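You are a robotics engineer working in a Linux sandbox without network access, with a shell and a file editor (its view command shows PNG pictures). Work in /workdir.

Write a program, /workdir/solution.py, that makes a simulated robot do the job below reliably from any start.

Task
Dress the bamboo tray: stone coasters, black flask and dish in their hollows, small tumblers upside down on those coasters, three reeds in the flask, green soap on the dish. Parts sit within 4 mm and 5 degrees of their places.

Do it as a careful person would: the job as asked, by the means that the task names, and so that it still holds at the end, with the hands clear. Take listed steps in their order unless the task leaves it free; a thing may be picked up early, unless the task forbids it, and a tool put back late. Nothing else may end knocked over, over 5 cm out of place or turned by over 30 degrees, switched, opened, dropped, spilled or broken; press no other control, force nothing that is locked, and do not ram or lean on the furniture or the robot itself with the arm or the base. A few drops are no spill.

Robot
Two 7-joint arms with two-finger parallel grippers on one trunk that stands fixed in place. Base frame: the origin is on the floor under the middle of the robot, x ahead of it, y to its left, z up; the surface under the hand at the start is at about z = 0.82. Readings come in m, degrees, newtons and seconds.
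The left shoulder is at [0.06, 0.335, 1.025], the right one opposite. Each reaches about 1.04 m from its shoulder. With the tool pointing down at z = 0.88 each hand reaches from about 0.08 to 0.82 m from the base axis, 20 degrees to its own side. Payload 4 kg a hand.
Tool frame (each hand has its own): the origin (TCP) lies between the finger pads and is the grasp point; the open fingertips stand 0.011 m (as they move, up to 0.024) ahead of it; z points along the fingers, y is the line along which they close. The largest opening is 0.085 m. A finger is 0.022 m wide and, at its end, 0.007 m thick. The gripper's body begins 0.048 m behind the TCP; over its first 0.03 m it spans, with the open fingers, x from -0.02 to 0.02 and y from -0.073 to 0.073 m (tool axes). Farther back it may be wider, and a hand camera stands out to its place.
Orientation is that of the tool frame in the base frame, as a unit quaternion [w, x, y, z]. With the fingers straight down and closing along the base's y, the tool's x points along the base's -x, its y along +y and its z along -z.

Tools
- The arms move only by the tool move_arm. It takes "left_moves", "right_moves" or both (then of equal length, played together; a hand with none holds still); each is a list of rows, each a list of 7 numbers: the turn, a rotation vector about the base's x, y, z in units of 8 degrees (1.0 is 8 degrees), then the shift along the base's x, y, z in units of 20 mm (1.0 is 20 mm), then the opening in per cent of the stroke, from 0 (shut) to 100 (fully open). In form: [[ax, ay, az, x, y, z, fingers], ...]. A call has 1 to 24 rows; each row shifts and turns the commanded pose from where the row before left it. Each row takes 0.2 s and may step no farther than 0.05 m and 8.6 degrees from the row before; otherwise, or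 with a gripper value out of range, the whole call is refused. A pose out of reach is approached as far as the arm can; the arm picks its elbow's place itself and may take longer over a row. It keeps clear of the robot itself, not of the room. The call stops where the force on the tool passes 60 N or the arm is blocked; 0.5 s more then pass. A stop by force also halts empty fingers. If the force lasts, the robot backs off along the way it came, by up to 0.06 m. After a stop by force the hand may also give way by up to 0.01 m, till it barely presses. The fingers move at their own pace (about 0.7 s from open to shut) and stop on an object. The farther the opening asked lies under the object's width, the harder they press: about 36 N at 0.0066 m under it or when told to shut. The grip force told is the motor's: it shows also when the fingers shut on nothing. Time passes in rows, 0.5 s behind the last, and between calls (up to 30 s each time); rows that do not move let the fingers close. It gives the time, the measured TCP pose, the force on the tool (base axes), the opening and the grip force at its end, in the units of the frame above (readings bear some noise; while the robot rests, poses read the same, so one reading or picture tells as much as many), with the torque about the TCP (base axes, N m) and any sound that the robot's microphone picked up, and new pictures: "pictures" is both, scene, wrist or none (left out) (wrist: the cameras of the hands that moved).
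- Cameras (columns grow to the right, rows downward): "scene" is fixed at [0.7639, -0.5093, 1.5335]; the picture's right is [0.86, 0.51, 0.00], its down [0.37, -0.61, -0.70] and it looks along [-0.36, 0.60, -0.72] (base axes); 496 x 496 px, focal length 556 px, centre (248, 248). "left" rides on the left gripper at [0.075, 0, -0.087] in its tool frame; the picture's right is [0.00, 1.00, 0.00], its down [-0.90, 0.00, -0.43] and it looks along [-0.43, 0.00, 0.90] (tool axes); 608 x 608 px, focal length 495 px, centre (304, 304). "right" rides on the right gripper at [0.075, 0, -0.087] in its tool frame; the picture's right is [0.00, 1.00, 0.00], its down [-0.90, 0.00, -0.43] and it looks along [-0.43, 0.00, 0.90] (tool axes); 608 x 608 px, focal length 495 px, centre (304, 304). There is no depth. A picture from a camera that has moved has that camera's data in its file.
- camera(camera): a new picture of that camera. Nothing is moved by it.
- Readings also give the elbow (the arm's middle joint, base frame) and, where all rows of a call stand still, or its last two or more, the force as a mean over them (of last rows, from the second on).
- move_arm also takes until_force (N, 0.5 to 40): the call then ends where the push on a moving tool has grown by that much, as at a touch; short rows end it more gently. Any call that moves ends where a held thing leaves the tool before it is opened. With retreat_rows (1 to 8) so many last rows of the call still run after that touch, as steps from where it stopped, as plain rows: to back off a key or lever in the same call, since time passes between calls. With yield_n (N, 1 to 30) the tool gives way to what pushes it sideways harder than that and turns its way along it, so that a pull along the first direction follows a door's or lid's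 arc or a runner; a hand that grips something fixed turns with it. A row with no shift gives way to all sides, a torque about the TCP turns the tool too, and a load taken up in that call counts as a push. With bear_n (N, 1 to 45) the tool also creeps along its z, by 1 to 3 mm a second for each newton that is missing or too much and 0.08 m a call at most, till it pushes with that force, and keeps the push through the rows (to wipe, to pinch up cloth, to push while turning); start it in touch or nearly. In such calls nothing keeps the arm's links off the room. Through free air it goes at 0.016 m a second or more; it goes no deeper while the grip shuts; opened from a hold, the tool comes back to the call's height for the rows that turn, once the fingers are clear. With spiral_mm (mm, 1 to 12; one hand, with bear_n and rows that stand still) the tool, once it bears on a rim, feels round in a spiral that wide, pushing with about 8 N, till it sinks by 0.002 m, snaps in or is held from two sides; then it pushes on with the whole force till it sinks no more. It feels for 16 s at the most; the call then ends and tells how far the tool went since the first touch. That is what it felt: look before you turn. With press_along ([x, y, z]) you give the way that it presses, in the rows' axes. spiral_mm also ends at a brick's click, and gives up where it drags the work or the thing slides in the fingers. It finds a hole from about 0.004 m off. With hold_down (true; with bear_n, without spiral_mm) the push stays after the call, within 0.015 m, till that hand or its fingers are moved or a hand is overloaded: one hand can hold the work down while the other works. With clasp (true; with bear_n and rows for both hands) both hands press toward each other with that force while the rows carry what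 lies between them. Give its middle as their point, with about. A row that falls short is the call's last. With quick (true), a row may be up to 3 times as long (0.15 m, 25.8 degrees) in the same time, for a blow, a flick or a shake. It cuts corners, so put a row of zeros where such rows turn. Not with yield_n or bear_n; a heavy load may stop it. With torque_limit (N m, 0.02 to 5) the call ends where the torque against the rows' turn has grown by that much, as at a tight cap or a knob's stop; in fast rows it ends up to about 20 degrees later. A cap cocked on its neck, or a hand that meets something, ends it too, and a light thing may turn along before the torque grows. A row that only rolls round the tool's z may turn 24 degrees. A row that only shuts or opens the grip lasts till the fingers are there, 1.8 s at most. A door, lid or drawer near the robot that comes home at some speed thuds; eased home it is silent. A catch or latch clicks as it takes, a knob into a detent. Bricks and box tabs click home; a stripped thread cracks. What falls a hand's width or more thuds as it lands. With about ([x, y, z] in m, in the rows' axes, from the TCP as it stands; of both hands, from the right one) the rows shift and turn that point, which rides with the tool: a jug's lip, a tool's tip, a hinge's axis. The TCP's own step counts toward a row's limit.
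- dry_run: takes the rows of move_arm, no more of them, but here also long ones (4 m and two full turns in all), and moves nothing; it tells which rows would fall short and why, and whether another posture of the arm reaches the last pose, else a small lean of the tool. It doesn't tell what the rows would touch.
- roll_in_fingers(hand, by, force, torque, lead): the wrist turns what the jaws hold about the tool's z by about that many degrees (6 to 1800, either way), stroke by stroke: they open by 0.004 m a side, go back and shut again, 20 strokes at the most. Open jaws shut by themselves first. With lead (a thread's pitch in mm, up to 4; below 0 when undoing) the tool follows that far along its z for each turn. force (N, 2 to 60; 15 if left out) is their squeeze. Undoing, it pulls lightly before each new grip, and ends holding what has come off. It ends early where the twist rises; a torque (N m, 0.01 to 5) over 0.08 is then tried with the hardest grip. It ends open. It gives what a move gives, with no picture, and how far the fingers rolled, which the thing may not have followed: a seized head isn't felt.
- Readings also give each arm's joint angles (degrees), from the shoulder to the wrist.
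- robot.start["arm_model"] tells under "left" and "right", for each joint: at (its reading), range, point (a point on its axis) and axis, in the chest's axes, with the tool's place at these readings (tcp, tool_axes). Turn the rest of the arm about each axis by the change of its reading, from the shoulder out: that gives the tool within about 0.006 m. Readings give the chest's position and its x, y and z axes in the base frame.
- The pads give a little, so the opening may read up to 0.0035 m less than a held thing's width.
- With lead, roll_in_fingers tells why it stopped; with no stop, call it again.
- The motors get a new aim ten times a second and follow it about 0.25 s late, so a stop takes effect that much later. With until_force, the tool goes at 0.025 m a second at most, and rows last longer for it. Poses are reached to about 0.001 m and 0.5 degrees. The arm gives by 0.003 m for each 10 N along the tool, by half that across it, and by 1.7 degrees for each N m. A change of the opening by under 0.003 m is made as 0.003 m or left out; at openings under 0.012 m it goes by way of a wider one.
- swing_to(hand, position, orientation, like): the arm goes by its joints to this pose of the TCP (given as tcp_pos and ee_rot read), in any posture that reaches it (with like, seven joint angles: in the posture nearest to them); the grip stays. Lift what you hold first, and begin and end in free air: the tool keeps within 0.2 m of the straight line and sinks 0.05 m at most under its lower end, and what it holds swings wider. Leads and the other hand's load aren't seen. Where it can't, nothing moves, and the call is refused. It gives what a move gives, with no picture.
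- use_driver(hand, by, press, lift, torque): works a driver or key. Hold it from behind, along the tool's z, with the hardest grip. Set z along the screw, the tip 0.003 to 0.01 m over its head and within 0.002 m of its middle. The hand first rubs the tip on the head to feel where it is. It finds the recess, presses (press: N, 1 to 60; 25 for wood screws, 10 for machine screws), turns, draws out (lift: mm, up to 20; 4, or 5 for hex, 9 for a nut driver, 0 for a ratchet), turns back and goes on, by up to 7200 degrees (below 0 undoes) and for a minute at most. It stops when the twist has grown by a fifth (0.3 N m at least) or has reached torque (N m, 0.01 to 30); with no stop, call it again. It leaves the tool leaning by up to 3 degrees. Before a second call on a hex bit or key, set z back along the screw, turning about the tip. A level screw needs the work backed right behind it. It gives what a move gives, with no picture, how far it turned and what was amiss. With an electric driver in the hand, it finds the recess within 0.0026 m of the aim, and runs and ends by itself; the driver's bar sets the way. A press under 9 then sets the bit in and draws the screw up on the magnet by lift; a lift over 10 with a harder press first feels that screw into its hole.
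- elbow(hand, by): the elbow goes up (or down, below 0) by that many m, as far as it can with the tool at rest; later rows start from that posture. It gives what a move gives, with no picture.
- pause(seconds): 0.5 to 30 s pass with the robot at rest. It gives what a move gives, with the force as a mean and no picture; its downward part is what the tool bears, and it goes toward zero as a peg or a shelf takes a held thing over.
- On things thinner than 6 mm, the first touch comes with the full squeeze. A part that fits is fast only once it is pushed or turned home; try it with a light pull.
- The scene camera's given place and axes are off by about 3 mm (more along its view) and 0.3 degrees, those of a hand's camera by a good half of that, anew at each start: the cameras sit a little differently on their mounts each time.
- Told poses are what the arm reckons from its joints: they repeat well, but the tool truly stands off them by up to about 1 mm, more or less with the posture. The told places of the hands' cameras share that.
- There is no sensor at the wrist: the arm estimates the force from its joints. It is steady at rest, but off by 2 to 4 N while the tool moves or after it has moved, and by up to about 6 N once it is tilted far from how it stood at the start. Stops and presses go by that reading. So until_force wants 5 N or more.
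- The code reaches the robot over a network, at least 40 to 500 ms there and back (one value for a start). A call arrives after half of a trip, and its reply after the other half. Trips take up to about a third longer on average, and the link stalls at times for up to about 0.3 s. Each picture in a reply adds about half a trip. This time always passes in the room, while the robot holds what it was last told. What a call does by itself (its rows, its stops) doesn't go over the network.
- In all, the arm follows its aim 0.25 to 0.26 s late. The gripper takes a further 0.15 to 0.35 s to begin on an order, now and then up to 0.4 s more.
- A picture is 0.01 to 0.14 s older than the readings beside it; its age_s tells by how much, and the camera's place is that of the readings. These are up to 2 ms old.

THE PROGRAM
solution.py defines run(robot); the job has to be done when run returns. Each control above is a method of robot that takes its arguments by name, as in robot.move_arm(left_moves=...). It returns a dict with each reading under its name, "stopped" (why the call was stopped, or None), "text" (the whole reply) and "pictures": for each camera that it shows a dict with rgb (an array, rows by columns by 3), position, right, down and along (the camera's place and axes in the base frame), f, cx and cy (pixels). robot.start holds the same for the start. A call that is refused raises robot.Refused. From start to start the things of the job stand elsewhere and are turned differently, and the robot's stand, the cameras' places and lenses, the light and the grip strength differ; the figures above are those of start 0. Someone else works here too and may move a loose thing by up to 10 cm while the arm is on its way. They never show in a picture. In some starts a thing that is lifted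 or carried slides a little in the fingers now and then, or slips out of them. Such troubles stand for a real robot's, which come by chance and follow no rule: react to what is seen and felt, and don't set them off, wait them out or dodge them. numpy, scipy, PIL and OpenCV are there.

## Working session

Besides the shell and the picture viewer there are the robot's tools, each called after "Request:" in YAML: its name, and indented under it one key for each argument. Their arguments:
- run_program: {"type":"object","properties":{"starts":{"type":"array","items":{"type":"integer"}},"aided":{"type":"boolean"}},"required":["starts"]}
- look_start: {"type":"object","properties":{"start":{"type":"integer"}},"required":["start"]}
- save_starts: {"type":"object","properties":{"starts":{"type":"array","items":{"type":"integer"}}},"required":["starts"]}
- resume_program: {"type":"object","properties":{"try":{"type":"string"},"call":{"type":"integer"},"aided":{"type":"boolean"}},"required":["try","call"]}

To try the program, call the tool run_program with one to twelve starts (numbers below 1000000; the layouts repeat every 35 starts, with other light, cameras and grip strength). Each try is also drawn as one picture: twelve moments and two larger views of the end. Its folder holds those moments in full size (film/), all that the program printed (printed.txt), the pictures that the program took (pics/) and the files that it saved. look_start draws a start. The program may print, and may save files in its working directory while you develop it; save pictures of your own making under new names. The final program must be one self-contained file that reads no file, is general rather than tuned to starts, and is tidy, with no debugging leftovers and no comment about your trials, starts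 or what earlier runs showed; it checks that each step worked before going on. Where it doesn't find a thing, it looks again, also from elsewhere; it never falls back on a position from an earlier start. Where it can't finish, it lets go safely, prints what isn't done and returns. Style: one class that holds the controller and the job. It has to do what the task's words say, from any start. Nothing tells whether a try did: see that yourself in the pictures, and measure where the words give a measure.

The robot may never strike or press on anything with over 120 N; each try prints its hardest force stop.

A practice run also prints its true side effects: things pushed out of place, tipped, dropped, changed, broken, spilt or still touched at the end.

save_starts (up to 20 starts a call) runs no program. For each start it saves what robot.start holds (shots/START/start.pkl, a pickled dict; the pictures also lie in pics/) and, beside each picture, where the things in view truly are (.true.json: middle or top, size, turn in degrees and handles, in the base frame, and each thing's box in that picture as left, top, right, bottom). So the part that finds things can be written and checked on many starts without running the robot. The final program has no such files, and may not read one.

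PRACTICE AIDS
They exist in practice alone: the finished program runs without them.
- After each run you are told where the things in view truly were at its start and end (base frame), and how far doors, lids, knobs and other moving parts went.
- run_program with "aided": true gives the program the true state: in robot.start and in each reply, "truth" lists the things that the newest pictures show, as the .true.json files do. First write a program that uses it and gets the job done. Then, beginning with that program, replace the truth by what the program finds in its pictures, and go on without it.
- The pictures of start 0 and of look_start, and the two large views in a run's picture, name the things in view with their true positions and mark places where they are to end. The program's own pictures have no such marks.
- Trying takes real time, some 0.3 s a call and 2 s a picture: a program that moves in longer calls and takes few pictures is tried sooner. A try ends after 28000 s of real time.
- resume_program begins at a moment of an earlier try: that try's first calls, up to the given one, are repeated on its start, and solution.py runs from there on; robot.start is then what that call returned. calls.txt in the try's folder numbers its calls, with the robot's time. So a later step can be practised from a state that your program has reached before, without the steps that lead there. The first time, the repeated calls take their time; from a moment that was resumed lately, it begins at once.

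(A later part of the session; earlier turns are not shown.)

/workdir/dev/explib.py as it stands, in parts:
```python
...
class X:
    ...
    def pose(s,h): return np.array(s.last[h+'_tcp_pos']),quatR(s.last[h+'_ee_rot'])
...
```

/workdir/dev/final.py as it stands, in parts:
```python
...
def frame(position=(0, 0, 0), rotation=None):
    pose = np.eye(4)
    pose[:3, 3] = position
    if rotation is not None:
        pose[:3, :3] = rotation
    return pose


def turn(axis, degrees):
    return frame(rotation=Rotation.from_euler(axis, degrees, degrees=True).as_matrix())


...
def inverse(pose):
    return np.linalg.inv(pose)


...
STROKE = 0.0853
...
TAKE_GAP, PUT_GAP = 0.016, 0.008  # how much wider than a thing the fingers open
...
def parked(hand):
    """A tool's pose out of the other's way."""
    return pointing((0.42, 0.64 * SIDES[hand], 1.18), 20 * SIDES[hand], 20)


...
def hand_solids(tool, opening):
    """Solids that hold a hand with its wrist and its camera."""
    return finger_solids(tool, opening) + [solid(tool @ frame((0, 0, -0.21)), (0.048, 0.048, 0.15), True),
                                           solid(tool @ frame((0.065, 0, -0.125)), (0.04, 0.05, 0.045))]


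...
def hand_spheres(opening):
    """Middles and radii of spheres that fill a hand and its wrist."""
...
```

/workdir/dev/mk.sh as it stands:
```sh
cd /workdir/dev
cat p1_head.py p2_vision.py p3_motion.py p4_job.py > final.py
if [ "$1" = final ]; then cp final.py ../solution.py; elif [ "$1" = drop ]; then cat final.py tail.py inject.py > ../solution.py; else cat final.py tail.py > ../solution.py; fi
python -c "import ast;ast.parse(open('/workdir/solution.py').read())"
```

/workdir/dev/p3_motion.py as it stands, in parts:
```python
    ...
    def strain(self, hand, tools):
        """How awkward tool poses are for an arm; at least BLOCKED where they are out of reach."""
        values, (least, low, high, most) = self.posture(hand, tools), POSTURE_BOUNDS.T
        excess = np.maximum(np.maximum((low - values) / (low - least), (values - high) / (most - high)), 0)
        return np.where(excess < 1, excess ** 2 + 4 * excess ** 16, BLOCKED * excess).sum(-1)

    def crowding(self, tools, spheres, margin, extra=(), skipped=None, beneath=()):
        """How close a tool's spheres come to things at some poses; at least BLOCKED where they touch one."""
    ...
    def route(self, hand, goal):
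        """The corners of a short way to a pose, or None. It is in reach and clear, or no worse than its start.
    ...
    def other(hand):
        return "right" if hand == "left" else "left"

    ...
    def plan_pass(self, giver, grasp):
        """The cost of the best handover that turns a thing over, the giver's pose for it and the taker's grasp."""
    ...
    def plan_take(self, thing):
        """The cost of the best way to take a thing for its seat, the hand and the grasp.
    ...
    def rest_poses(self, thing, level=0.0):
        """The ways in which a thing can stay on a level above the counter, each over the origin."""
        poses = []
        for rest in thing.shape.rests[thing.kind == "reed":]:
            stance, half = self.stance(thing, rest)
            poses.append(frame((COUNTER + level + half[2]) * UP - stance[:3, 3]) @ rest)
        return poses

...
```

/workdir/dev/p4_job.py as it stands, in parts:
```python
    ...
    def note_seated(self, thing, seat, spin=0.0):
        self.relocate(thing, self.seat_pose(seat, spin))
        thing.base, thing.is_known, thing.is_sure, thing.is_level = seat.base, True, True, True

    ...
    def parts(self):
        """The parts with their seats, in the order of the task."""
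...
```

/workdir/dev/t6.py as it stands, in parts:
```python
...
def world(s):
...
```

```bash
cd /workdir/dev && for s in 66 68; do echo == $s; grep -n "INJECT" ../runs/025_start$s/dev.log | head; awk '/INJECT/{f=1} f' ../runs/025_start$s/dev.log | cut -c1-170 | head -60; done; cat tail.py | head -80
```

```text
== 66
131:188 479.4 !! INJECT reed carry [ 606.6 -132.5 1005.3] tilt 0
188 479.4 !! INJECT reed carry [ 606.6 -132.5 1005.3] tilt 0
189 479.4 !! TEXT heard: thud
191 485.4 !! LANDED [([0.578, -0.177, 0.844], 75), ([0.562, -0.27, 0.911], 2), ([0.553, -0.3, 0.911], 2)]
191 485.4 !! find reed
195 492.3 !! search reed 0.50 [630.1 -63.  837. ] t90 E[52.5 29.  -7. ] T75; 0.45 [402.5 -19.1 823. ] t90 ; 0.44 [402.6  -2.  823. ] t90 ;
195 492.3 !! inspect reed
199 506.4    fit reed 0.42 [ 3.3  1.4 -0. ] [-0.  -0.   0.2] tilt 90.0 E[55.8 30.3 -7. ] T75
199 506.4 plan reed right cost 7.4 w 6 at [633.2 -61.7 837. ] az 90 lean 40
199 506.4 pick right reed
201 514.0    fit reed 0.55 [-0.2  0.6 -0. ] [ 0.  -0.  -0.2] tilt 90.0 E[55.6 30.9 -7. ] T75
201 514.0 !! confirm failed reed views 1 tint False
202 515.6 !! pick -> False
202 515.6 !! inspect reed
206 524.6    fit reed 0.39 [ 0.3  0.9 -0. ] [-0.  -0.   0.3] tilt 90.0 E[55.8 31.8 -7. ] T75
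206 524.6 !! confirm failed reed views 2 tint True
210 533.0    fit reed 0.49 [ 0.3  0.7 -1.8] [-0.  -0.   0.2] tilt 90.0 E[55.8 31.6 -8.8] T75
210 533.0 !! confirm failed reed views 2 tint False
210 533.0 !! inspect -> False
210 533.0 !! find reed
214 540.8    fit flask 0.56 [0.4 0.  0.2] [-0.   0.  -0.4] tilt 0.0 E[-0.8  0.1  0.2] T0
214 540.8    fit reed 0.15 [0.2 0.3 0. ] [-0.7  0.7 -0. ] tilt 1.0 E[106.8  35.8  87. ] T75
214 540.8 !! confirm failed reed views 2 tint False
214 540.8 !! search reed 0.65 [635.  -35.5 823. ] t90 E[ 57.2  56.5 -21. ] T75; 0.56 [634.7  51.2 823. ] t90 ; 0.46 [ 733.8 -130.3  837. ] t90 ;
214 540.8 !! inspect reed
218 556.5    fit reed 0.00 [ 4.7 -1.6 -0.3] [-0.  -0.  -0.1] tilt 90.0 E[ 61.9  54.8 -21.3] T75
218 556.5 !! confirm failed reed views 2 tint True
222 564.5    fit reed 0.00 [4.7 0.6 0. ] [ 0.  -0.  -0.2] tilt 90.0 E[ 61.9  57.1 -21. ] T75
222 564.5 !! confirm failed reed views 2 tint True
222 564.5 !! inspect -> False
222 564.5 !! inspect reed
226 573.8    fit reed 0.00 [ 5.1 -1.7  0. ] [-0.  -0.  -0.2] tilt 90.0 E[ 62.1 141.5 -21. ] T75
226 573.8 !! confirm failed reed views 2 tint True
230 581.5    fit reed 0.81 [2.1 0.6 0. ] [ 0.  -0.  -0.2] tilt 90.0 E[ 59.1 143.8 -21. ] T75
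230 581.5 !! no plan reed
230 581.5 plan reed right cost 0.2 w 6 at [ 563.7 -272.1  826. ] az 73 lean 18
230 581.5 pick right reed
232 586.8    fit stand 0.77 [-0.3  0.1 -0.9] [ 0.  -0.   0.2] tilt 0.0 E[-0.6 -0.  -0.9] T0
232 586.8    fit reed 0.72 [-0.4  0.3 -0. ] [-1.9 -1.  -0. ] tilt 2.1 E[ 0.   0.1 -0.1] T2
234 590.3    fit stand 0.76 [ 0.1 -0.1 -0.4] [ 0.  -0.   0.1] tilt 0.0 E[-0.5 -0.1 -0.4] T0
234 590.3    fit reed 0.68 [-0.8  0.1 -0. ] [-0.2  0.4 -0. ] tilt 2.2 E[-0.2  0.3 -0.1] T2
236 595.2    feel True [-0.4 -0.8 -0.3] F [1.3, 0.0, 0.7]
237 597.4    fingers right -6.0 -> 0.006 34.5 [1.5, -0.1, 0.9]
238 599.8 put right 
240 604.6    fit reed* 0.79 [-0.2 -0.   0.8] [-0.2  0.2 -0.1] tilt 6.1 E[-1.2  0.7 -0.7] T6
240 604.6    fit flask 0.64 [-0.7  0.  -0.2] [-0.   0.   0.1] tilt 0.0 E[-1.5  0.5 -0.2] T0
242 608.9    fit flask 0.66 [ 0.4 -0.3 -0. ] [-0.  -0.   0.1] tilt 0.0 E[-1.2 -0.1 -0. ] T0
244 611.6    fit flask 0.65 [ 0.1 -0.   0. ] [-0. -0. -0.] tilt 0.0 E[-1.2  0.2  0. ] T0
247 624.2    feel False [0.  0.6 5.3] F [2.7, -0.6, 1.2]
248 626.3    fingers right 14.0 -> 0.0139 0.2 [2.1, -0.4, 0.3]
250 629.6    fit flask 0.68 [-0.  -0.1  0. ] [-0.  -0.   0.1] tilt 0.0 E[-1.1 -0.1  0. ] T0
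250 629.6    fit reed 0.70 [ 0.  -0.2 -0. ] [0.6 0.2 0. ] tilt 7.1 E[-0.9 -0.4 -0.3] T7
250 629.6    misfit reed 0.20
250 629.6 plan reed right cost 0.0 w 6 at [ 554.4 -302.8  826. ] az -17 lean 25
250 629.6 pick right reed
252 634.5    fit stand 0.83 [-0.9  0.5 -0.5] [-0.  -0.  -0.5] tilt 0.0 E[-0.3  0.4 -0.5] T0
252 634.5    fit reed 0.76 [-0.2  0.2  0.2] [-2.  -0.8 -0. ] tilt 2.1 E[-0.8 -0.   0.1] T2
254 637.9    fit stand 0.89 [-0.  -0.2  0.4] [0.  0.  0.1] tilt 0.0 E[-0.3  0.2  0.4] T0
254 637.9    fit reed 0.73 [-0.   0.3  0.1] [ 0.1  0.  -0. ] tilt 2.1 E[-0.7 -0.   0. ] T2
256 642.7    feel True [ 0.8 -0.   0.6] F [0.6, 0.0, 0.4]
257 645.1    fingers right -6.0 -> 0.006 34.0 [1.0, 0.3, 0.1]
== 68
140:202 519.6 !! INJECT reed carry [ 713.9 -107.9 1003.4] tilt 0
202 519.6 !! INJECT reed carry [ 713.9 -107.9 1003.4] tilt 0
203 519.6 !! TEXT heard: thud
205 525.4 !! LANDED [([0.766, -0.059, 0.837], 90), ([0.661, -0.2, 0.911], 2), ([0.661, -0.233, 0.911], 2)]
205 525.4 !! find reed
209 533.7 !! search reed 0.54 [847.5 -33.3 837. ] t90 E[ 0.5 -0.3 -0. ] T90; 0.48 [735.6  26.2 823. ] t90 ; 0.47 [736.2  98.9 823. ] t90 ;
209 533.7 !! inspect reed
213 549.7    fit reed 0.63 [-0.   0.4 -0.8] [-0.   0.   0.1] tilt 90.0 E[ 0.5  0.1 -0.8] T90
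213 549.7 !!plan reed right cost 15.9 w 6 at [847.4 -32.7 837. ] az 18 lean 18
213 549.7 pick right reed
218 566.6    fit reed 0.50 [-0.5 -0.1 -0. ] [-0.   0.  -0.1] tilt 90.0 E[ 0.1 -0.  -0. ] T90
220 569.5    fit reed 0.60 [ 0.2 -0.4 -0. ] [ 0.  -0.  -0.2] tilt 90.0 E[ 0.3 -0.4 -0. ] T90
222 572.7    feel True [ 0.4  0.3 -0.1] F [-1.7, -1.3, 0.2]
223 575.1    fingers right -6.0 -> 0.006 37.5 [-1.8, -1.3, 0.3]
224 577.3 !! set_aside right
224 577.3 put right 
230 597.3    feel False [ 1.1 -0.2  7.4] F [-0.1, -2.3, 0.7]
231 599.5    fingers right 14.0 -> 0.014 0.0 [-0.9, -2.6, 0.8]
233 602.9    fit reed 0.60 [-0.3 -1.6  0.2] [-0.   0.  -0.1] tilt 90.0 E[-0.4 -1.8  0.2] T90
233 602.9 plan reed left cost 2.1 w 6 at [726.6  57.  823. ] az -0 lean 18
233 602.9 pick left reed
237 617.4    fit reed 0.77 [ 0.2  2.2 -0.2] [-0.  0. -0.] tilt 90.0 E[-0.2  0.4 -0.2] T90
239 620.5    fit reed 0.69 [-0.7 -0.7  0. ] [-0.  -0.  -0.2] tilt 90.0 E[-0.9 -0.3  0. ] T90
241 623.7    feel True [-0.6 -1.   0.1] F [-1.6, -1.1, 1.0]
242 626.0    fingers left -6.0 -> 0.006 37.4 [-1.6, -1.1, 1.2]
243 628.4 pass_over left 
245 633.8    fit reed* 0.93 [0.3 0.1 1.3] [ 0.1 -0.  -0.5] tilt 92.2 E[-0.4  0.3 -1.2] T88
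246 636.5 !! route -> None
246 636.5 !! unwind right
248 644.9 !! route -> None
250 651.1 pass_over left 
252 653.8    fit reed* 0.95 [0.1 0.  0.3] [-0.1 -0.1  0.3] tilt 91.6 E[-0.8 -0.6 -1.6] T88
253 656.6 !! route -> None
253 656.6 !! unwind right
255 662.1 !! route -> None
257 668.3 pass_over left 
259 671.1    fit reed* 0.94 [-0.   0.   0.7] [-0.1  0.1  0.2] tilt 91.9 E[ 0.  -1.1 -1.6] T88
260 673.8 !! route -> None
260 673.8 !! unwind right
262 679.6 !! route -> None
264 686.0 pass_over left 
266 688.8    fit reed* 0.96 [-0.   0.   0.3] [-0.   0.   0.1] tilt 92.3 E[ 0.  -1.  -2.6] T88
267 691.5 !! route -> None
267 691.5 !! unwind right
269 697.1 !! route -> None
271 703.3 pass_over left 
273 706.1    fit reed* 0.96 [0.  0.  0.1] [-0.  -0.   0.1] tilt 92.0 E[-0.8 -0.7 -2.3] T88
274 708.9 !! route -> None
274 708.9 !! unwind right
276 714.5 !! route -> None
278 720.6 pass_over left 
280 723.4    fit reed* 0.94 [0.  0.  0.2] [-0.  -0.1  0. ] tilt 91.8 E[ 0.1 -1.  -2.9] T88
281 726.2 !! route -> None
281 726.2 !! unwind right
283 731.8 !! route -> None
285 737.9 pass_over left 
287 740.7    fit reed* 0.95 [0.  0.  0.1] [-0.  -0.1  0. ] tilt 91.8 E[-0.5 -1.  -2.9] T88
288 743.4 !! route -> None
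288 743.4 !! unwind right
290 748.9 !! route -> None
292 755.0 !! set_aside left


# ================================================================ development logging
import pickle, time, traceback
NAMES = {'tray': 'bamboo tray', 'stand': 'reed stand', 'coaster': 'stone coaster', 'flask': 'scent flask',
         'dish': 'small dish', 'soap': 'soap cake', 'tumbler': 'small tumbler', 'reed': 'thick reed'}
np.set_printoptions(precision=1, suppress=True, linewidth=220)


class Spy:
    def __init__(self, robot, say):
        self.robot, self.start, self.Refused, self.calls, self.say = robot, robot.start, robot.Refused, [], say
        self.keep('start', {}, robot.start)

    def keep(self, name, args, reply):
        slim = dict(reply)
        slim['pictures'] = {c: {k: v for k, v in p.items() if k != 'rgb'} for c, p in (reply.get('pictures') or {}).items()}
        self.calls.append((name, args, slim))

    def __getattr__(self, name):
        def call(**args):
            reply = getattr(self.robot, name)(**args)
            self.keep(name, args, reply)
            if 'left the tool' in (reply.get('stopped') or ''):
                self.say('!! SLIP', [reply[h + '_tcp_pos'] for h in SIDES if h + '_moves' in args])
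            elif reply.get('stopped') and 'changed by as much' in reply['stopped']:
                pass
            elif reply.get('stopped'):
                self.say('!! STOP', reply['stopped'][:110], [reply[h + '_force'] for h in SIDES if h + '_moves' in args])
            for line in reply['text'].split('\n'):
                if any(w in line.lower() for w in ('sound', 'thud', 'short', 'heard')) and 'stopped' not in line:
                    self.say('!! TEXT', line[:200])
            return reply
        return call


class Logged(TrayDresser):
    fits, quiet = [], False

    def say(self, *a):
        print('%3d %5.1f' % (len(self.robot.calls) - 1, self.readings['time']), *a, file=self.out, flush=True)

    def truth(self, thing, pose):
        c = self.body(thing, pose).pose[:3, 3]
        T = [t for t in self.readings.get('truth') or [] if t['name'] == NAMES[thing.kind] and 'centre' in t]
        if not T:
            return ''
        t = min(T, key=lambda t: length(c - t['centre']))
        return 'E%s T%s' % ((c - t['centre']) * 1000, t.get('tilt'))

    def logfit(self, thing, views, spread, anchor, guess, pose, support):
        start = thing.pose if guess is None else guess
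        if guess is None and (thing.kind != 'tray' or support < .55 or length((pose - start)[:3, 3]) > .003):
            A = frame(start[:3, 3]) if anchor is None else anchor
            d = twist_between(np.eye(4), inverse(A) @ pose @ inverse(start) @ A)
            self.say('   fit', thing.kind + '*' * bool(self.holder(thing)), '%.2f' % support, d[:3] * 1000, np.degrees(d[3:]),
                     'tilt %.1f' % angle(pose[:3, 2], UP), self.truth(thing, pose))
        self.fits.append(dict(kind=thing.kind, name=thing.number, views=[(v.call, v.hand, v.pose, v.blockers) for v in views], spread=spread, anchor=anchor,
                              start=start, pose=pose.copy(), support=support, guess=guess is not None, held=self.holder(thing), call=len(self.robot.calls) - 1,
                              others=[vars(self.body(o)) for o in self.known() if o is not thing]))

    def fit(self, thing, views, spread, anchor=None, guess=None):
        pose, support = super().fit(thing, views, spread, anchor, guess)
        if not self.quiet:
            self.logfit(thing, views, spread, anchor, guess, pose, support)
        return pose, support

    def fit_leaning(self, thing, views, spread, anchor, leans):
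        self.quiet = True
        pose, support = super().fit_leaning(thing, views, spread, anchor, leans)
        self.quiet = False
        self.logfit(thing, views, spread, anchor, None, pose, support)
        return pose, support

    def confirm(self, thing, views):
        ok = super().confirm(thing, views)
        if not ok:
            self.say('!! confirm failed', thing.kind, 'views', len(views), 'tint', bool(views) and self.has_tint(thing, thing.pose, views))
        elif thing.is_handled and thing.base is thing.seat.base:
            m = self.misfit(thing)
```

```bash
cd /workdir/dev && cat t11.py | head -60; sed -n 80,200p tail.py | cut -c1-200; ls ../runs/025_start68 | head; sed -n '/^292 /,$p' ../runs/025_start68/dev.log | grep -v "fit " | cut -c1-140 | head -70
```

```text
from t6 import *
rng=np.random.default_rng(0)
for s in (0,1,2,5,9,21,28,30):
    D=world(s)
    if len(D.things)<12: continue
    P=D.parts(); c,h,g=D.plan_take(P[4]); c2,m,rg=D.plan_pass(h,g); out=['tumbler %.1f %s z%s'%(c2,m[:3,3],m[:3,2])]
    for th in P[:6]: D.note_seated(th,th.seat)
    th=P[6]; th.base=None
    for k in range(3):
        th.pose=frame((D.things[0].pose[0,3]-.17,rng.uniform(-.1,.3),0))@turn('z',rng.uniform(0,360))@D.rest_poses(th)[0]
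        c,h,g=D.plan_take(th)
        if h: c2,m,rg=D.plan_pass(h,g); out.append('| %s %.1f/%.1f x%.2f'%(h[0],c,c2,g.pose[2,2]))
    print(s,*out)
            m = self.misfit(thing)
            self.say('!!' if m > .85 else '  ', 'misfit', thing.kind, '%.2f' % m)
        return ok

    def correct_height(self, view, error):
        super().correct_height(view, error)
        if abs(error) > .0009:
            self.say('   height', view.hand, '%.1f' % (1000 * self.height_errors[view.hand]))

    def view(self, hand):
        v = super().view(hand)
        v.call = len(self.robot.calls) - 1
        return v

    def move(self, hand, *poses, **o):
        ok = super().move(hand, *poses, **o)
        miss = twist_between(poses[-1], self.tools[hand])
        q = np.array(self.readings[hand + '_joint angles'])
        if 'until_force' in o:
            self.say('   feel', ok, miss[:3] * 1000, 'F', self.readings[hand + '_force'])
        elif not ok and not (length(miss[:2]) < .003 and -.009 < miss[2] < 0):
            self.say('!! move', hand, ok, 'miss', miss[:3] * 1000, np.degrees(miss[3:]), 'q', q, 'model', self.posture(hand, poses[-1])[:7])
        return ok

    def set_fingers(self, hand, opening):
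        super().set_fingers(hand, opening)
        r = self.readings
        self.say('   fingers', hand, '%.1f ->' % (opening * 1000), r[hand + '_gripper_width'], r[hand + '_finger_force'], r[hand + '_force'])

    def plan_take(self, thing):
        cost, hand, g = result = super().plan_take(thing)
        if self.holder(thing):
            pass
        elif hand:
            t = thing.pose @ inverse(g.pose)
            self.say('!!' * int(cost > DETOUR) + 'plan', thing.kind, hand, 'cost %.1f' % cost, 'w %.0f' % (g.width * 1000), 'at', thing.pose[:3, 3] * 1000,
                     'az %.0f lean %.0f' % (np.degrees(np.arctan2(t[1, 0], t[0, 0])), np.degrees(np.arctan2(t[2, 0], -t[2, 2]))))
        else:
            self.say('!! no plan', thing.kind)
        return result


def traced(name):
    def method(self, *a, **k):
        def short(x):
            if isinstance(x, Record):
                return getattr(x, 'kind', None) or getattr(getattr(x, 'thing', None), 'kind', '')
            return x if isinstance(x, (str, bool, type(None))) else ''
        if name not in ('route', 'search'):
            self.say('!! ' * (name in ('find', 'set_aside', 'unwind') or name == 'inspect' and a[0].is_handled) + name, *[short(x) for x in a])
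        result = getattr(TrayDresser, name)(self, *a, **k)
        if name == 'search':
            self.say('!! ' * (len(self.robot.calls) > 24 or not result) + 'search', a[0].kind, *['%.2f %s t%.0f %s;' % (p.merit, p.pose[:3, 3] * 1000, angle(p.pose[:3, 2], UP), self.truth(a[0], p.pose
        elif result is None and name == 'route' or result is False:
            self.say('!!', name, '->', result)
        elif name == 'put' and a[0] in self.grips:
            self.say('!! put ended holding')
        return result
    setattr(Logged, name, method)


for _name in ('route', 'search', 'pick', 'put', 'pass_over', 'find', 'inspect', 'set_aside', 'review', 'unwind'):
    traced(_name)


def run(robot):
    d = Logged(Spy(robot, lambda *a: d.say(*a)))
    d.out, d.fits = open('dev.log', 'w'), []
    try:
        d.work()
        d.say('END')
    except Exception:
        d.say(traceback.format_exc())
        print(traceback.format_exc()[-300:])
    pickle.dump(dict(calls=d.robot.calls, fits=[{k: ([(c, h, p, [vars(b) for b in B]) for c, h, p, B in v] if k == 'views' else v)
                                                 for k, v in f.items()} for f in d.fits], mounts=d.mounts), open('log.pkl', 'wb'))
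calls.txt
dev.log
film
film.png
log.pkl
pics
printed.txt
solution.py
292 755.0 !! set_aside left
292 755.0 put left 
300 782.4    feel False [-0.7  0.   4.9] F [-1.6, -0.8, 0.6]
301 784.6    fingers left 14.0 -> 0.014 0.1 [-1.3, -0.9, 0.1]
303 788.0 plan reed right cost 0.8 w 6 at [ 662.2 -202.1  826. ] az 75 lean 25
303 788.0 pick right reed
310 807.1    feel True [-0.5 -0.2  0.3] F [0.1, -2.1, -1.1]
311 809.3    fingers right -6.0 -> 0.006 37.3 [0.1, -2.0, -0.8]
312 811.7 put right 
321 837.6    feel False [0.1 1.  6.5] F [-2.5, -2.8, 5.8]
322 840.2    fingers right 14.0 -> 0.014 0.0 [-2.1, -1.5, -1.9]
324 843.3 plan reed right cost 2.0 w 6 at [ 662.9 -235.2  826. ] az 45 lean 50
324 843.3 pick right reed
330 855.3    feel True [ 0.1  1.  -0.6] F [-2.3, -2.5, 0.8]
331 857.5    fingers right -6.0 -> 0.006 37.0 [-2.3, -2.6, 1.1]
332 859.9 put right 
341 884.9    feel False [-0.1  0.2  7. ] F [-1.7, -2.7, -0.2]
342 887.1    fingers right 14.0 -> 0.014 0.0 [-1.7, -2.8, -0.8]
344 890.2 plan soap right cost 0.2 w 42 at [ 681.  -351.3  820. ] az 30 lean 25
344 890.2 pick right soap
346 896.2    height right 3.3
350 902.5    feel True [ 0.1  0.2 -0.6] F [-0.9, -3.1, 1.0]
351 904.8    fingers right 30.0 -> 0.0416 39.3 [-0.8, -3.5, 1.6]
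352 907.2 put right 
354 910.9    height right 2.6
359 921.4    feel False [0.1 0.2 6.2] F [-2.1, -1.4, 0.3]
360 923.6    fingers right 50.0 -> 0.0504 0.0 [-2.4, -1.4, 0.8]
362 926.6 review 
366 935.4 plan reed left cost 4.0 w 6 at [729.4 318.2 823. ] az 30 lean 18
366 935.4 pick left reed
373 957.5    feel True [-0.9  0.1 -0. ] F [-0.6, -2.4, 0.9]
374 959.9    fingers left -6.0 -> 0.006 37.6 [-0.8, -2.5, 1.0]
375 962.3 pass_over left 
378 970.6 !! route -> None
378 970.6 !! unwind right
380 976.2 !! route -> None
382 982.3 pass_over left 
385 987.9 !! route -> None
385 987.9 !! unwind right
387 993.3 !! route -> None
389 999.5 pass_over left 
392 1005.0 !! route -> None
392 1005.0 !! unwind right
394 1010.5 !! route -> None
396 1016.6 pass_over left 
399 1022.0 !! route -> None
399 1022.0 !! unwind right
401 1027.5 !! route -> None
403 1033.5 pass_over left 
406 1039.1 !! route -> None
406 1039.1 !! unwind right
408 1044.5 !! route -> None
410 1050.8 pass_over left 
413 1056.3 !! route -> None
413 1056.3 !! unwind right
415 1061.8 !! route -> None
417 1068.0 pass_over left 
420 1073.5 !! route -> None
420 1073.5 !! unwind right
422 1079.3 !! route -> None
424 1085.5 pass_over left 
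427 1091.1 !! route -> None
427 1091.1 !! unwind right
429 1096.7 !! route -> None
431 1102.8 pass_over left 
434 1108.3 !! route -> None
434 1108.3 !! unwind right
436 1113.7 !! route -> None
438 1119.8 pass_over left 
441 1125.3 !! route -> None
```

```bash
cd /workdir/dev && cat p1_head.py
```

```text
"""Dresses the bamboo tray with coasters, flask, dish, upturned tumblers, reeds and soap.

Things are found by fitting their edges to the pictures of the hand cameras. Grasps and
paths are chosen for reach and clearance. Every step is checked and redone if it failed.
Lengths are in metres; poses are 4 x 4 transforms, a thing's with its origin under its middle.
"""
from contextlib import suppress
from itertools import product
from types import SimpleNamespace as Record

import cv2
import numpy as np
from scipy import ndimage
from scipy.spatial.transform import Rotation


# ---------------------------------------------------------------- geometry

UP = np.array([0.0, 0.0, 1.0])


def frame(position=(0, 0, 0), rotation=None):
    pose = np.eye(4)
    pose[:3, 3] = position
    if rotation is not None:
        pose[:3, :3] = rotation
    return pose


def turn(axis, degrees):
    return frame(rotation=Rotation.from_euler(axis, degrees, degrees=True).as_matrix())


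def raised(pose, height):
    return frame(height * UP) @ pose


def inverse(pose):
    return np.linalg.inv(pose)


def carried(pose, points):
    """Points of a frame (or of several frames), told in the parent frame."""
    points = np.asarray(points, float)
    if points.ndim == 1:
        return pose[..., :3, :3] @ points + pose[..., :3, 3]
    return points @ np.swapaxes(pose[..., :3, :3], -1, -2) + pose[..., None, :3, 3]


def twisted(pose, twist):
    """The pose shifted by twist[:3] and turned about its own origin by twist[3:], in the parent's axes."""
    return frame(pose[:3, 3] + twist[:3], Rotation.from_rotvec(twist[3:]).as_matrix() @ pose[:3, :3])


def twist_between(start, end):
    return np.r_[end[:3, 3] - start[:3, 3], Rotation.from_matrix(end[:3, :3] @ start[:3, :3].T).as_rotvec()]


def way_between(start, end, count):
    """Evenly spaced poses after one pose and up to another."""
    twists = np.outer(np.arange(1, count + 1) / count, twist_between(start, end))
    poses = np.tile(start, (count, 1, 1))
    poses[:, :3, 3] += twists[:, :3]
    poses[:, :3, :3] = Rotation.from_rotvec(twists[:, 3:]).as_matrix() @ start[:3, :3]
    return poses


def length(vectors):
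    return np.linalg.norm(vectors, axis=-1)


def unit(vectors):
    return vectors / (length(vectors)[..., None] + 1e-12)


def angle(first, second, about=None):
    """Degrees from one direction to another, with a sign if an axis is given."""
    normal = np.cross(first, second)
    sine = length(normal) if about is None else (normal * about).sum(-1)
    return np.degrees(np.arctan2(sine, (first * second).sum(-1)))


def on_level(eye, points, height):
    """Where the lines of sight through points meet a level."""
    return eye + (points - eye) * (height - eye[2]) / (points[..., 2:] - eye[2])


def ring(half_x, half_y, corner, z, x=0.0):
    """Corners of a level rectangle with rounded corners; a circle if these take it all."""
    steps = 12 if corner >= half_y else 3 if corner else 0
    angles = (np.arange(4)[:, None] + np.linspace(0, 1, steps + 1)) * np.pi / 2
    signs = np.array([[1, 1], [-1, 1], [-1, -1], [1, -1]])[:, None]
    points = signs * [half_x - corner, half_y - corner] + corner * np.stack([np.cos(angles), np.sin(angles)], -1)
    points = (points[:, :-1] if corner >= half_y else points).reshape(-1, 2)
    return np.c_[points + [x, 0], np.full(len(points), z)]


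def circle(radius, z, x=0.0):
    return ring(radius, radius, radius, z, x)


def body_edges(rings, sharp, ribbed=False):
    """Edges of the body spanned by rings, as rows of start, end, two face normals and sharpness."""
    rings = np.array(rings)
    ahead = np.roll(rings, -1, 1)
    cap = np.broadcast_to(UP, (1,) + rings.shape[1:])
    sides = unit(np.cross(ahead[:-1] - rings[:-1], rings[1:] - rings[:-1]))
    faces = np.concatenate([-cap, sides, cap])
    ones = np.ones(rings.shape[:2] + (1,))
    around = np.concatenate([rings, ahead, faces[:-1], faces[1:], ones * np.reshape(sharp, (-1, 1, 1))], -1)
    upward = np.concatenate([rings[:-1], rings[1:], sides, np.roll(sides, 1, 1), ones[1:] * ribbed], -1)
    return np.vstack([around.reshape(-1, 13), upward.reshape(-1, 13)])


def box_edges(half_x, half_y, height):
    return body_edges([ring(half_x - 0.0005, half_y - 0.0005, 0, 0), ring(half_x, half_y, 0, height)], [1, 1], True)


def block_edges(profile, corner, sharp):
    return body_edges([ring(half_x, half_y, corner, z) for half_x, half_y, z in profile], sharp)


def round_edges(profile, sharp=(0, 0, 0, 0)):
    return body_edges([circle(radius, z) for radius, z in profile], sharp)


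def disc_edges(radius, height, bevel):
    return round_edges([(radius - bevel, 0), (radius, bevel), (radius, height - bevel), (radius - bevel, height)])


def face_edges(outline):
    """Edges of an outline on an upward face."""
    up = np.broadcast_to(UP, outline.shape)
    return np.c_[outline, np.roll(outline, -1, 0), up, up, np.ones(len(outline))]


def solid(pose, half, is_round=False):
    """A box or cylinder about the origin of a frame."""
    return Record(pose=pose, half=np.asarray(half, float), is_round=is_round)


def distance(body, points):
    """How far points lie outside a solid; negative within it."""
    local = (points - body.pose[:3, 3]) @ body.pose[:3, :3]
    beyond = np.abs(local) - body.half
    if body.is_round:
        beyond = np.stack([length(local[..., :2]) - body.half[0], beyond[..., 2]], -1)
    return length(np.maximum(beyond, 0)) + np.minimum(beyond.max(-1), 0)


def hides(body, eye, points):
    """Which of the points a solid hides from an eye."""
    start = (eye - body.pose[:3, 3]) @ body.pose[:3, :3]
    rays = unit(points - eye) @ body.pose[:3, :3] + 1e-9
    crossings = np.stack([(-body.half - start) / rays, (body.half - start) / rays])
    enter, leave = crossings.min(0).max(1), crossings.max(0).min(1)
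    if body.is_round:
        square, half_slope = (rays[:, :2] ** 2).sum(1), rays[:, :2] @ start[:2]
        root = np.sqrt(np.maximum(half_slope ** 2 - square * (start[:2] @ start[:2] - body.half[0] ** 2), 0))
        enter = np.maximum(enter, (-half_slope - root) / square)
        leave = np.minimum(leave, (root - half_slope) / square)
    return (enter < leave) & (leave > 0) & (enter < length(points - eye) - 0.0025)


# ---------------------------------------------------------------- the things

def shape(half, edges, tint, repeat=1, grip=0.0, proof=0.42, falls=(), is_clear=False):
    """A kind of thing.

    half: half its size. tint: bounds on the logarithms of red over green and of blue over green,
    against those of the counter. repeat: the turn that leaves it alike. grip: how deep the pads
    take it. proof: the share of its edges that a picture has to bear out. falls: turns by which
    it may come to lie.
    """
    return Record(half=np.array(half), edges=np.vstack(edges), tint=tint, repeat=repeat, is_round=repeat < 90,
                  grip=grip, proof=proof, rests=[np.eye(4), *(turn(*fall) for fall in falls)], is_clear=is_clear)


COUNTER = 0.82
WORKSPACE = (0.3, -0.65), (0.95, 0.65)
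# Places along the length of the tray, the flask and the stand; the flask's holes with their slant in degrees.
COASTER_HOLLOWS, FLASK_HOLLOW, DISH_HOLLOW = (-0.126, -0.042), 0.042, 0.126
FLASK_HOLES, STAND_HOLES = ((0.0, 0.0), (-0.0164, -6.5), (0.0164, 6.5)), (-0.032, 0.0, 0.032)
TRAY_DEPTH, DISH_DEPTH, FLASK_DEPTH, STAND_DEPTH = 0.003, 0.004, 0.055, 0.028

SHAPES = {
    "tray": shape(
        (0.17, 0.048, 0.007),
        [box_edges(0.1699, 0.0479, 0.014), *(face_edges(circle(0.0338, 0.014, x)) for x in COASTER_HOLLOWS),
         face_edges(ring(0.0288, 0.0198, 0, 0.014, FLASK_HOLLOW)),
         face_edges(ring(0.0298, 0.0398, 0, 0.014, DISH_HOLLOW))],
        tint=((0.05, 0.8), (-3.0, -0.25)), repeat=360),
    "stand": shape(
        (0.046, 0.022, 0.017), [box_edges(0.046, 0.022, 0.034)], tint=((0.05, 0.4), (-0.6, -0.05)), repeat=180,
        proof=0.48),
    "coaster": shape(
        (0.032, 0.032, 0.0055), [disc_edges(0.0319, 0.011, 0.0009)], tint=((-0.3, 0.06), (-0.1, 0.4)),
        grip=0.008, proof=0.5),
    "flask": shape(
        (0.027, 0.018, 0.035),
        [block_edges([(0.0255, 0.0165, 0), (0.0269, 0.0179, 0.0014), (0.0269, 0.0179, 0.0569),
                      (0.0251, 0.0161, 0.0603)], 0.0025, [0, 0, 0, 0]),
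         block_edges([(0.0239, 0.0139, 0.0603), (0.0239, 0.0139, 0.0692), (0.0232, 0.0132, 0.07)], 0.0017, [0, 0, 0]),
         *(face_edges(circle(0.005, 0.07, x)) for x, _ in FLASK_HOLES)],
        tint=((-0.5, 0.5), (-0.7, 0.6)), repeat=180, grip=0.032, falls=[("x", 90), ("y", 90)]),
    "dish": shape(
        (0.028, 0.038, 0.0075),
        [block_edges([(0.0277, 0.0377, 0), (0.0279, 0.0379, 0.0002), (0.0279, 0.0379, 0.0146),
                      (0.0271, 0.0371, 0.015)], 0.0011, [0, 0, 1, 0]), face_edges(circle(0.0239, 0.015))],
        tint=((0.15, 0.9), (-4.0, -0.5)), repeat=180, grip=0.0103, proof=0.48, falls=[("x", 180)]),
    "soap": shape(
        (0.021, 0.021, 0.0085), [disc_edges(0.0209, 0.017, 0.0015)], tint=((-0.6, -0.1), (-0.45, 0.15)), grip=0.0105),
    "tumbler": shape(
        (0.0278, 0.0278, 0.039),
        [round_edges([(0.0238, 0), (0.0262, 0.0325), (0.0278, 0.066), (0.0278, 0.078)], [0, 0, 0, 1]),
         round_edges([(0.0215, 0.014), (0.023, 0.0255), (0.0251, 0.078)], [0, 0, 1])],
        tint=((-0.1, 0.1), (-0.2, 0.2)), grip=0.024, proof=0.38, falls=[("x", 180), ("y", 88.5)], is_clear=True),
    "reed": shape(
        (0.003, 0.003, 0.085), [disc_edges(0.003, 0.17, 0.0003), face_edges(circle(0.0027, 0.17))],
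        tint=((-0.03, 0.27), (-0.55, -0.02)), grip=0.018, falls=[("y", 90)]),
}


# ---------------------------------------------------------------- the robot

SIDES = {"left": 1, "right": -1}
STROKE = 0.0853
UPPER_ARM, FOREARM, WRIST = 0.4208, 0.3143, 0.3095
PAD_HALF_WIDTH, PAD_LENGTH = 0.011, 0.0375
PAD = np.array(list(product(np.linspace(-1, 1, 23) * PAD_HALF_WIDTH, [0], np.linspace(-PAD_LENGTH, 0, 38))))
REACH = 40  # pixels searched on either side of an edge
LEANS = (-25, -15, 0, 10, 18, 25, 32, 40, 50, 60, 70)  # degrees by which a tool may lean as it takes a thing
TAKE_GAP, PUT_GAP = 0.016, 0.008  # how much wider than a thing the fingers open
SQUEEZES = (0.0035, 0.007, 0.012)  # how much narrower they are told to shut, from light to firm
NUDGES = (0, 0, 0.0022, -0.0022, 0, 0.0044, -0.0044)  # the aim's offset at each attempt to seat a thing
CRUISE = 0.92  # the height that clears all things but the reeds
DETOUR, BLOCKED = 14, 1000  # the costs of setting a thing down on its way, and of what can't be done
# The least, the range of ease and the most: of each joint, of the wrist's span and of its level part.
POSTURE_BOUNDS = np.array([
    (-100, -60, 60, 100), (-35, -5, 80, 100), (-2, -1, 1, 2), (0, 10, 118, 138), (-140, -90, 90, 140),
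    (15, 35, 95, 112), (-160, -60, 60, 160), (0.2, 0.3, 0.67, 0.724), (0.15, 0.25, 0.7, 0.8)])
MOUNT = frame((0.075, 0, -0.087), Rotation.from_euler("zy", (90, -25.475), degrees=True).as_matrix())


def pointing(position, heading, lean):
    """A tool that points down, with its camera toward a heading and leaning that way."""
    return frame(position) @ turn("z", heading) @ turn("y", -lean) @ turn("x", 180)


def shoulder(hand):
    return np.array([0.06, 0.335 * SIDES[hand], 1.025])


def parked(hand):
    """A tool's pose out of the other's way."""
    return pointing((0.42, 0.64 * SIDES[hand], 1.18), 20 * SIDES[hand], 20)


def ready(hand):
    """A tool's pose high over the counter, where the arm is at ease."""
    return pointing((0.59, 0.32 * SIDES[hand], 1.16), 0, 20)


def fingertip(opening):
    """How far the fingertips stand ahead of the tool's origin."""
    return np.sqrt(0.0575 ** 2 - (opening / 2 - 0.0057) ** 2) - 0.0324


def finger_solids(tool, opening):
    """Boxes that hold a hand's fingers."""
    tip, half = fingertip(opening), opening / 2
    parts = [(0.004, 0.0195, (0.0118, 0.0044, 0.02)), (0.009, 0.027, (0.009, 0.005, 0.021)),
             (0.018, 0.057, (0.02, 0.018, 0.019))]
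    return [solid(tool @ frame((0, side * (half + out), tip - back)), size)
            for side in (1, -1) for out, back, size in parts]


def hand_solids(tool, opening):
    """Solids that hold a hand with its wrist and its camera."""
    return finger_solids(tool, opening) + [solid(tool @ frame((0, 0, -0.21)), (0.048, 0.048, 0.15), True),
                                           solid(tool @ frame((0.065, 0, -0.125)), (0.04, 0.05, 0.045))]


def pad_edges(opening):
    """Edges of the finger pads that a hand's own camera sees."""
    tip, x, edges = fingertip(opening), PAD_HALF_WIDTH, []
    root, bend = tip - PAD_LENGTH, tip - 0.005
    for side in (1, -1):
        inner, layer, outer, near, far = side * (opening / 2 + np.array([0, 0.0015, 0.0066, 0.002, 0.0059]))
        for start, end in [((x, outer, root + 0.002), (x, outer, bend)), ((x, layer, root + 0.001), (x, layer, bend)),
                           ((x, near, root), (x, far, root)),
                           ((x - 0.00117, near, tip - 0.00179), (x - 0.00117, far, tip - 0.00179)),
                           ((x - 0.005, inner, tip), (0.005 - x, inner, tip)),
                           ((-x, inner, bend), (-x, inner, root + 0.012))]:
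            edges.append(np.r_[start, end, -UP, -UP, 1])
    return np.array(edges)


def hand_spheres(opening):
    """Middles and radii of spheres that fill a hand and its wrist."""
    tip, half, swing = fingertip(opening), opening / 2, np.radians(37 - 44 * opening / STROKE)
    knuckle = np.array([half + 0.0255, tip - 0.051])
    lever = np.array([0.0306 + 0.032 * np.cos(swing), -0.0845 + 0.032 * np.sin(swing)])
    finger = [(x, half + 0.0033, tip - back, 0.0033)
              for x in (-0.0077, 0, 0.0077) for back in (0.0033, 0.011, 0.02, 0.031)]
    finger += [(x, half + 0.007, tip - back, 0.005) for x in (-0.003, 0.003) for back in (0.012, 0.022, 0.032)]
    finger += [(x, *point, 0.008) for x in (-0.006, 0.006)
               for point in [(half + 0.014, tip - 0.043), *np.linspace(knuckle, lever, 3)]]
    finger += [(x, *point, 0.008) for x in (-0.012, 0.012)
               for point in np.linspace((half + 0.0075, tip - 0.0445), (0.0132, -0.079), 3)]
    body = [(0, y, -0.072, 0.027) for y in (-0.02, 0, 0.02)] + [(0.08, 0, -0.1, 0.024)]
    body += [(0, 0, z, 0.046) for z in np.arange(-0.105, -0.33, -0.03)]
    body += [(0.058, y, -0.151, 0.026) for y in (-0.028, 0, 0.028)]
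    body += [(-0.035, y, z, 0.021) for y in (-0.015, 0.015) for z in (-0.092, -0.112)]
    return np.vstack([finger, np.multiply(finger, (1, -1, 1, 1)), body])
```

```bash
cd /workdir/dev && cat t6.py | head -40; cat > t12.py <<'E'
from t6 import *
rng=np.random.default_rng(0)
for s in (0,1,2,5,9,21,28,30,33):
    D=world(s)
    if len(D.things)<12: continue
    P=D.parts()
    for th in P[:6]: D.note_seated(th,th.seat)
    th=P[6]; th.base=None
    for k in range(2):
        D.grips.clear()
        th.pose=frame((D.things[0].pose[0,3]-.17,rng.uniform(-.1,.3),0))@turn('z',rng.uniform(0,360))@D.rest_poses(th)[0]
        c,h,g=D.plan_take(th)
        if not h: continue
        c2,m,rg=D.plan_pass(h,g)
        o=D.other(h)
        D.tools[h]=m; D.tools[o]=parked(o); D.grips[h]=g; th.pose=m@g.pose
        D.openings[o]=rg.width+TAKE_GAP+.006
        out=[]
        for gap in (.09,.035,0):
            t=th.pose@inverse(rg.pose)@frame(gap*rg.way_out)
            out.append('%.0f/%.0f'%(D.strain(o,t),D.crowding(t,hand_spheres(STROKE),.01,hand_solids(m,.006))))
        t=th.pose@inverse(rg.pose)@frame(.09*rg.way_out)
        print(s,h,'%.1f %.1f'%(c,c2),'x%.2f'%g.pose[2,2],m[:3,3],m[:3,2],t[:3,3],t[:3,2],out,D.route(o,t) is not None)
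E
sh mk.sh; python t12.py
```

```text
# offline planning over all layouts with true poses
from dv import *
N={'tray':'bamboo tray','stand':'reed stand','coaster':'stone coaster','flask':'scent flask','dish':'small dish','soap':'soap cake','tumbler':'small tumbler'}
def world(s):
    st=pickle.load(open(f'/workdir/shots/{s}/start.pkl','rb')); D=TrayDresser(Record(start=st)); T=truth_of(s)
    for k,n in N.items():
        for t in T.get(n,[]):
            th=D.add(k); th.pose=tpose(t); th.is_known=th.is_sure=True
    tray,stand=D.things[:2]; D.spots=[t.pose[:2,3] for t in D.things[2:]]
    for x in STAND_HOLES: D.add('reed',D.seat_on(stand,frame((x,0,0)),STAND_DEPTH))
    x,y=tray.pose[:2,3]
    D.unseen_zones=[solid(frame((x+0.5+b,y,COUNTER)),(0.5,2,h)) for b,h in((0.06,0.08),(0.125,0.2),(0.2,1))]
    return D
def lean(t): return np.degrees(np.arctan2(t[2,0],-t[2,2]))
if __name__=='__main__':
  for s in map(int,sys.argv[1:]):
    D=world(s); out=[]; t0=time.time()
    if len(D.things)<12: print(s,'truth incomplete',len(D.things)); continue
    for th in D.parts():
        c,h,g=D.plan_take(th); k=th.kind
        if h is None: out.append(k[0]+':NONE')
        else:
            if D.needs_passing(th): g=D.plan_pass(h,g)[2]
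            out.append('%s:%s%.1f/%d%s'%(k[0],h[0].upper(),c,round(lean(D.seat_pose(th.seat)@inverse(g.pose))),'*'*int(g.cost>0.1)))
        D.note_seated(th,th.seat)
    print(s,'%.2f'%D.things[0].pose[0,3],' '.join(out),'%.0fs'%(time.time()-t0),flush=True)
0 right 0.0 0.0 x0.31 [0.53 0.   1.09] [ 0.09  0.33 -0.94] [0.58 0.18 1.07] [ 0.05 -1.   -0.03] ['0/0', '0/0', '0/0'] True
0 left 0.3 0.0 x0.31 [ 0.53 -0.06  1.09] [ 0.09 -0.33 -0.94] [ 0.58 -0.26  1.07] [ 0.17  0.98 -0.03] ['0/0', '0/0', '0/0'] True
1 left 1.6 1.4 x0.31 [0.67 0.06 1.09] [ 0.09 -0.33 -0.94] [ 0.72 -0.12  1.07] [ 0.17  0.98 -0.03] ['0/2', '0/1', '0/1'] True
1 right 1.6 1.6 x-0.42 [ 0.67 -0.06  1.09] [ 0.09  0.33 -0.94] [ 0.62 -0.23  1.08] [ 0.91  0.42 -0.06] ['1532/0', '1/0', '0/2'] False
2 right 3.5 3.1 x0.53 [ 0.7  -0.06  1.09] [ 0.09  1.   -0.  ] [0.84 0.05 1.09] [ 0.12 -0.99  0.  ] ['1483/0', '0/0', '0/0'] False
2 right 2.4 1.9 x0.64 [ 0.7  -0.06  1.09] [ 0.09  1.   -0.  ] [0.83 0.07 1.09] [ 0.09 -1.    0.  ] ['1469/0', '0/0', '0/0'] False
5 left 0.3 0.1 x0.17 [ 0.54 -0.06  1.09] [-0.   -0.34 -0.94] [ 0.53 -0.25  1.1 ] [ 0.31  0.94 -0.17] ['0/0', '0/1', '0/0'] True
5 left 0.5 0.1 x0.17 [ 0.54 -0.06  1.09] [-0.   -0.34 -0.94] [ 0.53 -0.25  1.1 ] [ 0.31  0.94 -0.17] ['0/0', '0/1', '0/0'] True
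9 left 1.3 1.2 x-0.17 [0.64 0.06 1.09] [ 0.09 -0.33 -0.94] [0.58 0.22 1.04] [ 0.9  -0.41  0.11] ['1086/0', '0/0', '0/0'] True
9 right 1.2 1.1 x-0.31 [ 0.64 -0.06  1.09] [ 0.09  0.33 -0.94] [ 0.58 -0.23  1.06] [0.91 0.42 0.02] ['1219/0', '0/0', '0/1'] False
21 left 0.5 0.1 x0.31 [0.64 0.06 1.09] [ 0.09 -0.33 -0.94] [ 0.68 -0.12  1.07] [ 0.17  0.98 -0.03] ['0/1', '0/0', '0/1'] True
21 right 1.0 1.0 x-0.31 [ 0.64 -0.06  1.09] [ 0.09  0.33 -0.94] [ 0.58 -0.23  1.06] [0.91 0.42 0.02] ['1213/0', '0/0', '0/1'] False
28 left 2.2 2.2 x-0.31 [0.69 0.06 1.09] [ 0.09 -0.33 -0.94] [0.63 0.23 1.06] [ 0.91 -0.42  0.02] ['1541/0', '1/0', '0/1'] False
28 left 2.5 2.4 x0.17 [0.69 0.06 1.09] [ 0.09 -0.33 -0.94] [ 0.72 -0.12  1.1 ] [ 0.56  0.77 -0.31] ['0/0', '0/0', '0/0'] True
30 right 1.0 1.0 x-0.31 [ 0.64 -0.06  1.09] [ 0.09  0.33 -0.94] [ 0.58 -0.23  1.06] [0.91 0.42 0.02] ['2208/0', '0/0', '0/1'] False
30 left 1.2 1.1 x-0.17 [0.64 0.06 1.13] [ 0.57 -0.82 -0.  ] [ 0.48 -0.03  1.13] [ 1. -0. -0.] ['1/0', '1/0', '1/0'] False
33 right 2.3 2.3 x-0.31 [ 0.69 -0.06  1.09] [ 0.09  0.33 -0.94] [ 0.63 -0.23  1.06] [0.91 0.42 0.02] ['1541/1', '1/1', '0/1'] False
33 left 2.2 2.2 x-0.31 [0.69 0.06 1.09] [ 0.09 -0.33 -0.94] [0.63 0.23 1.06] [ 0.91 -0.42  0.02] ['1541/0', '1/0', '0/1'] False
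```

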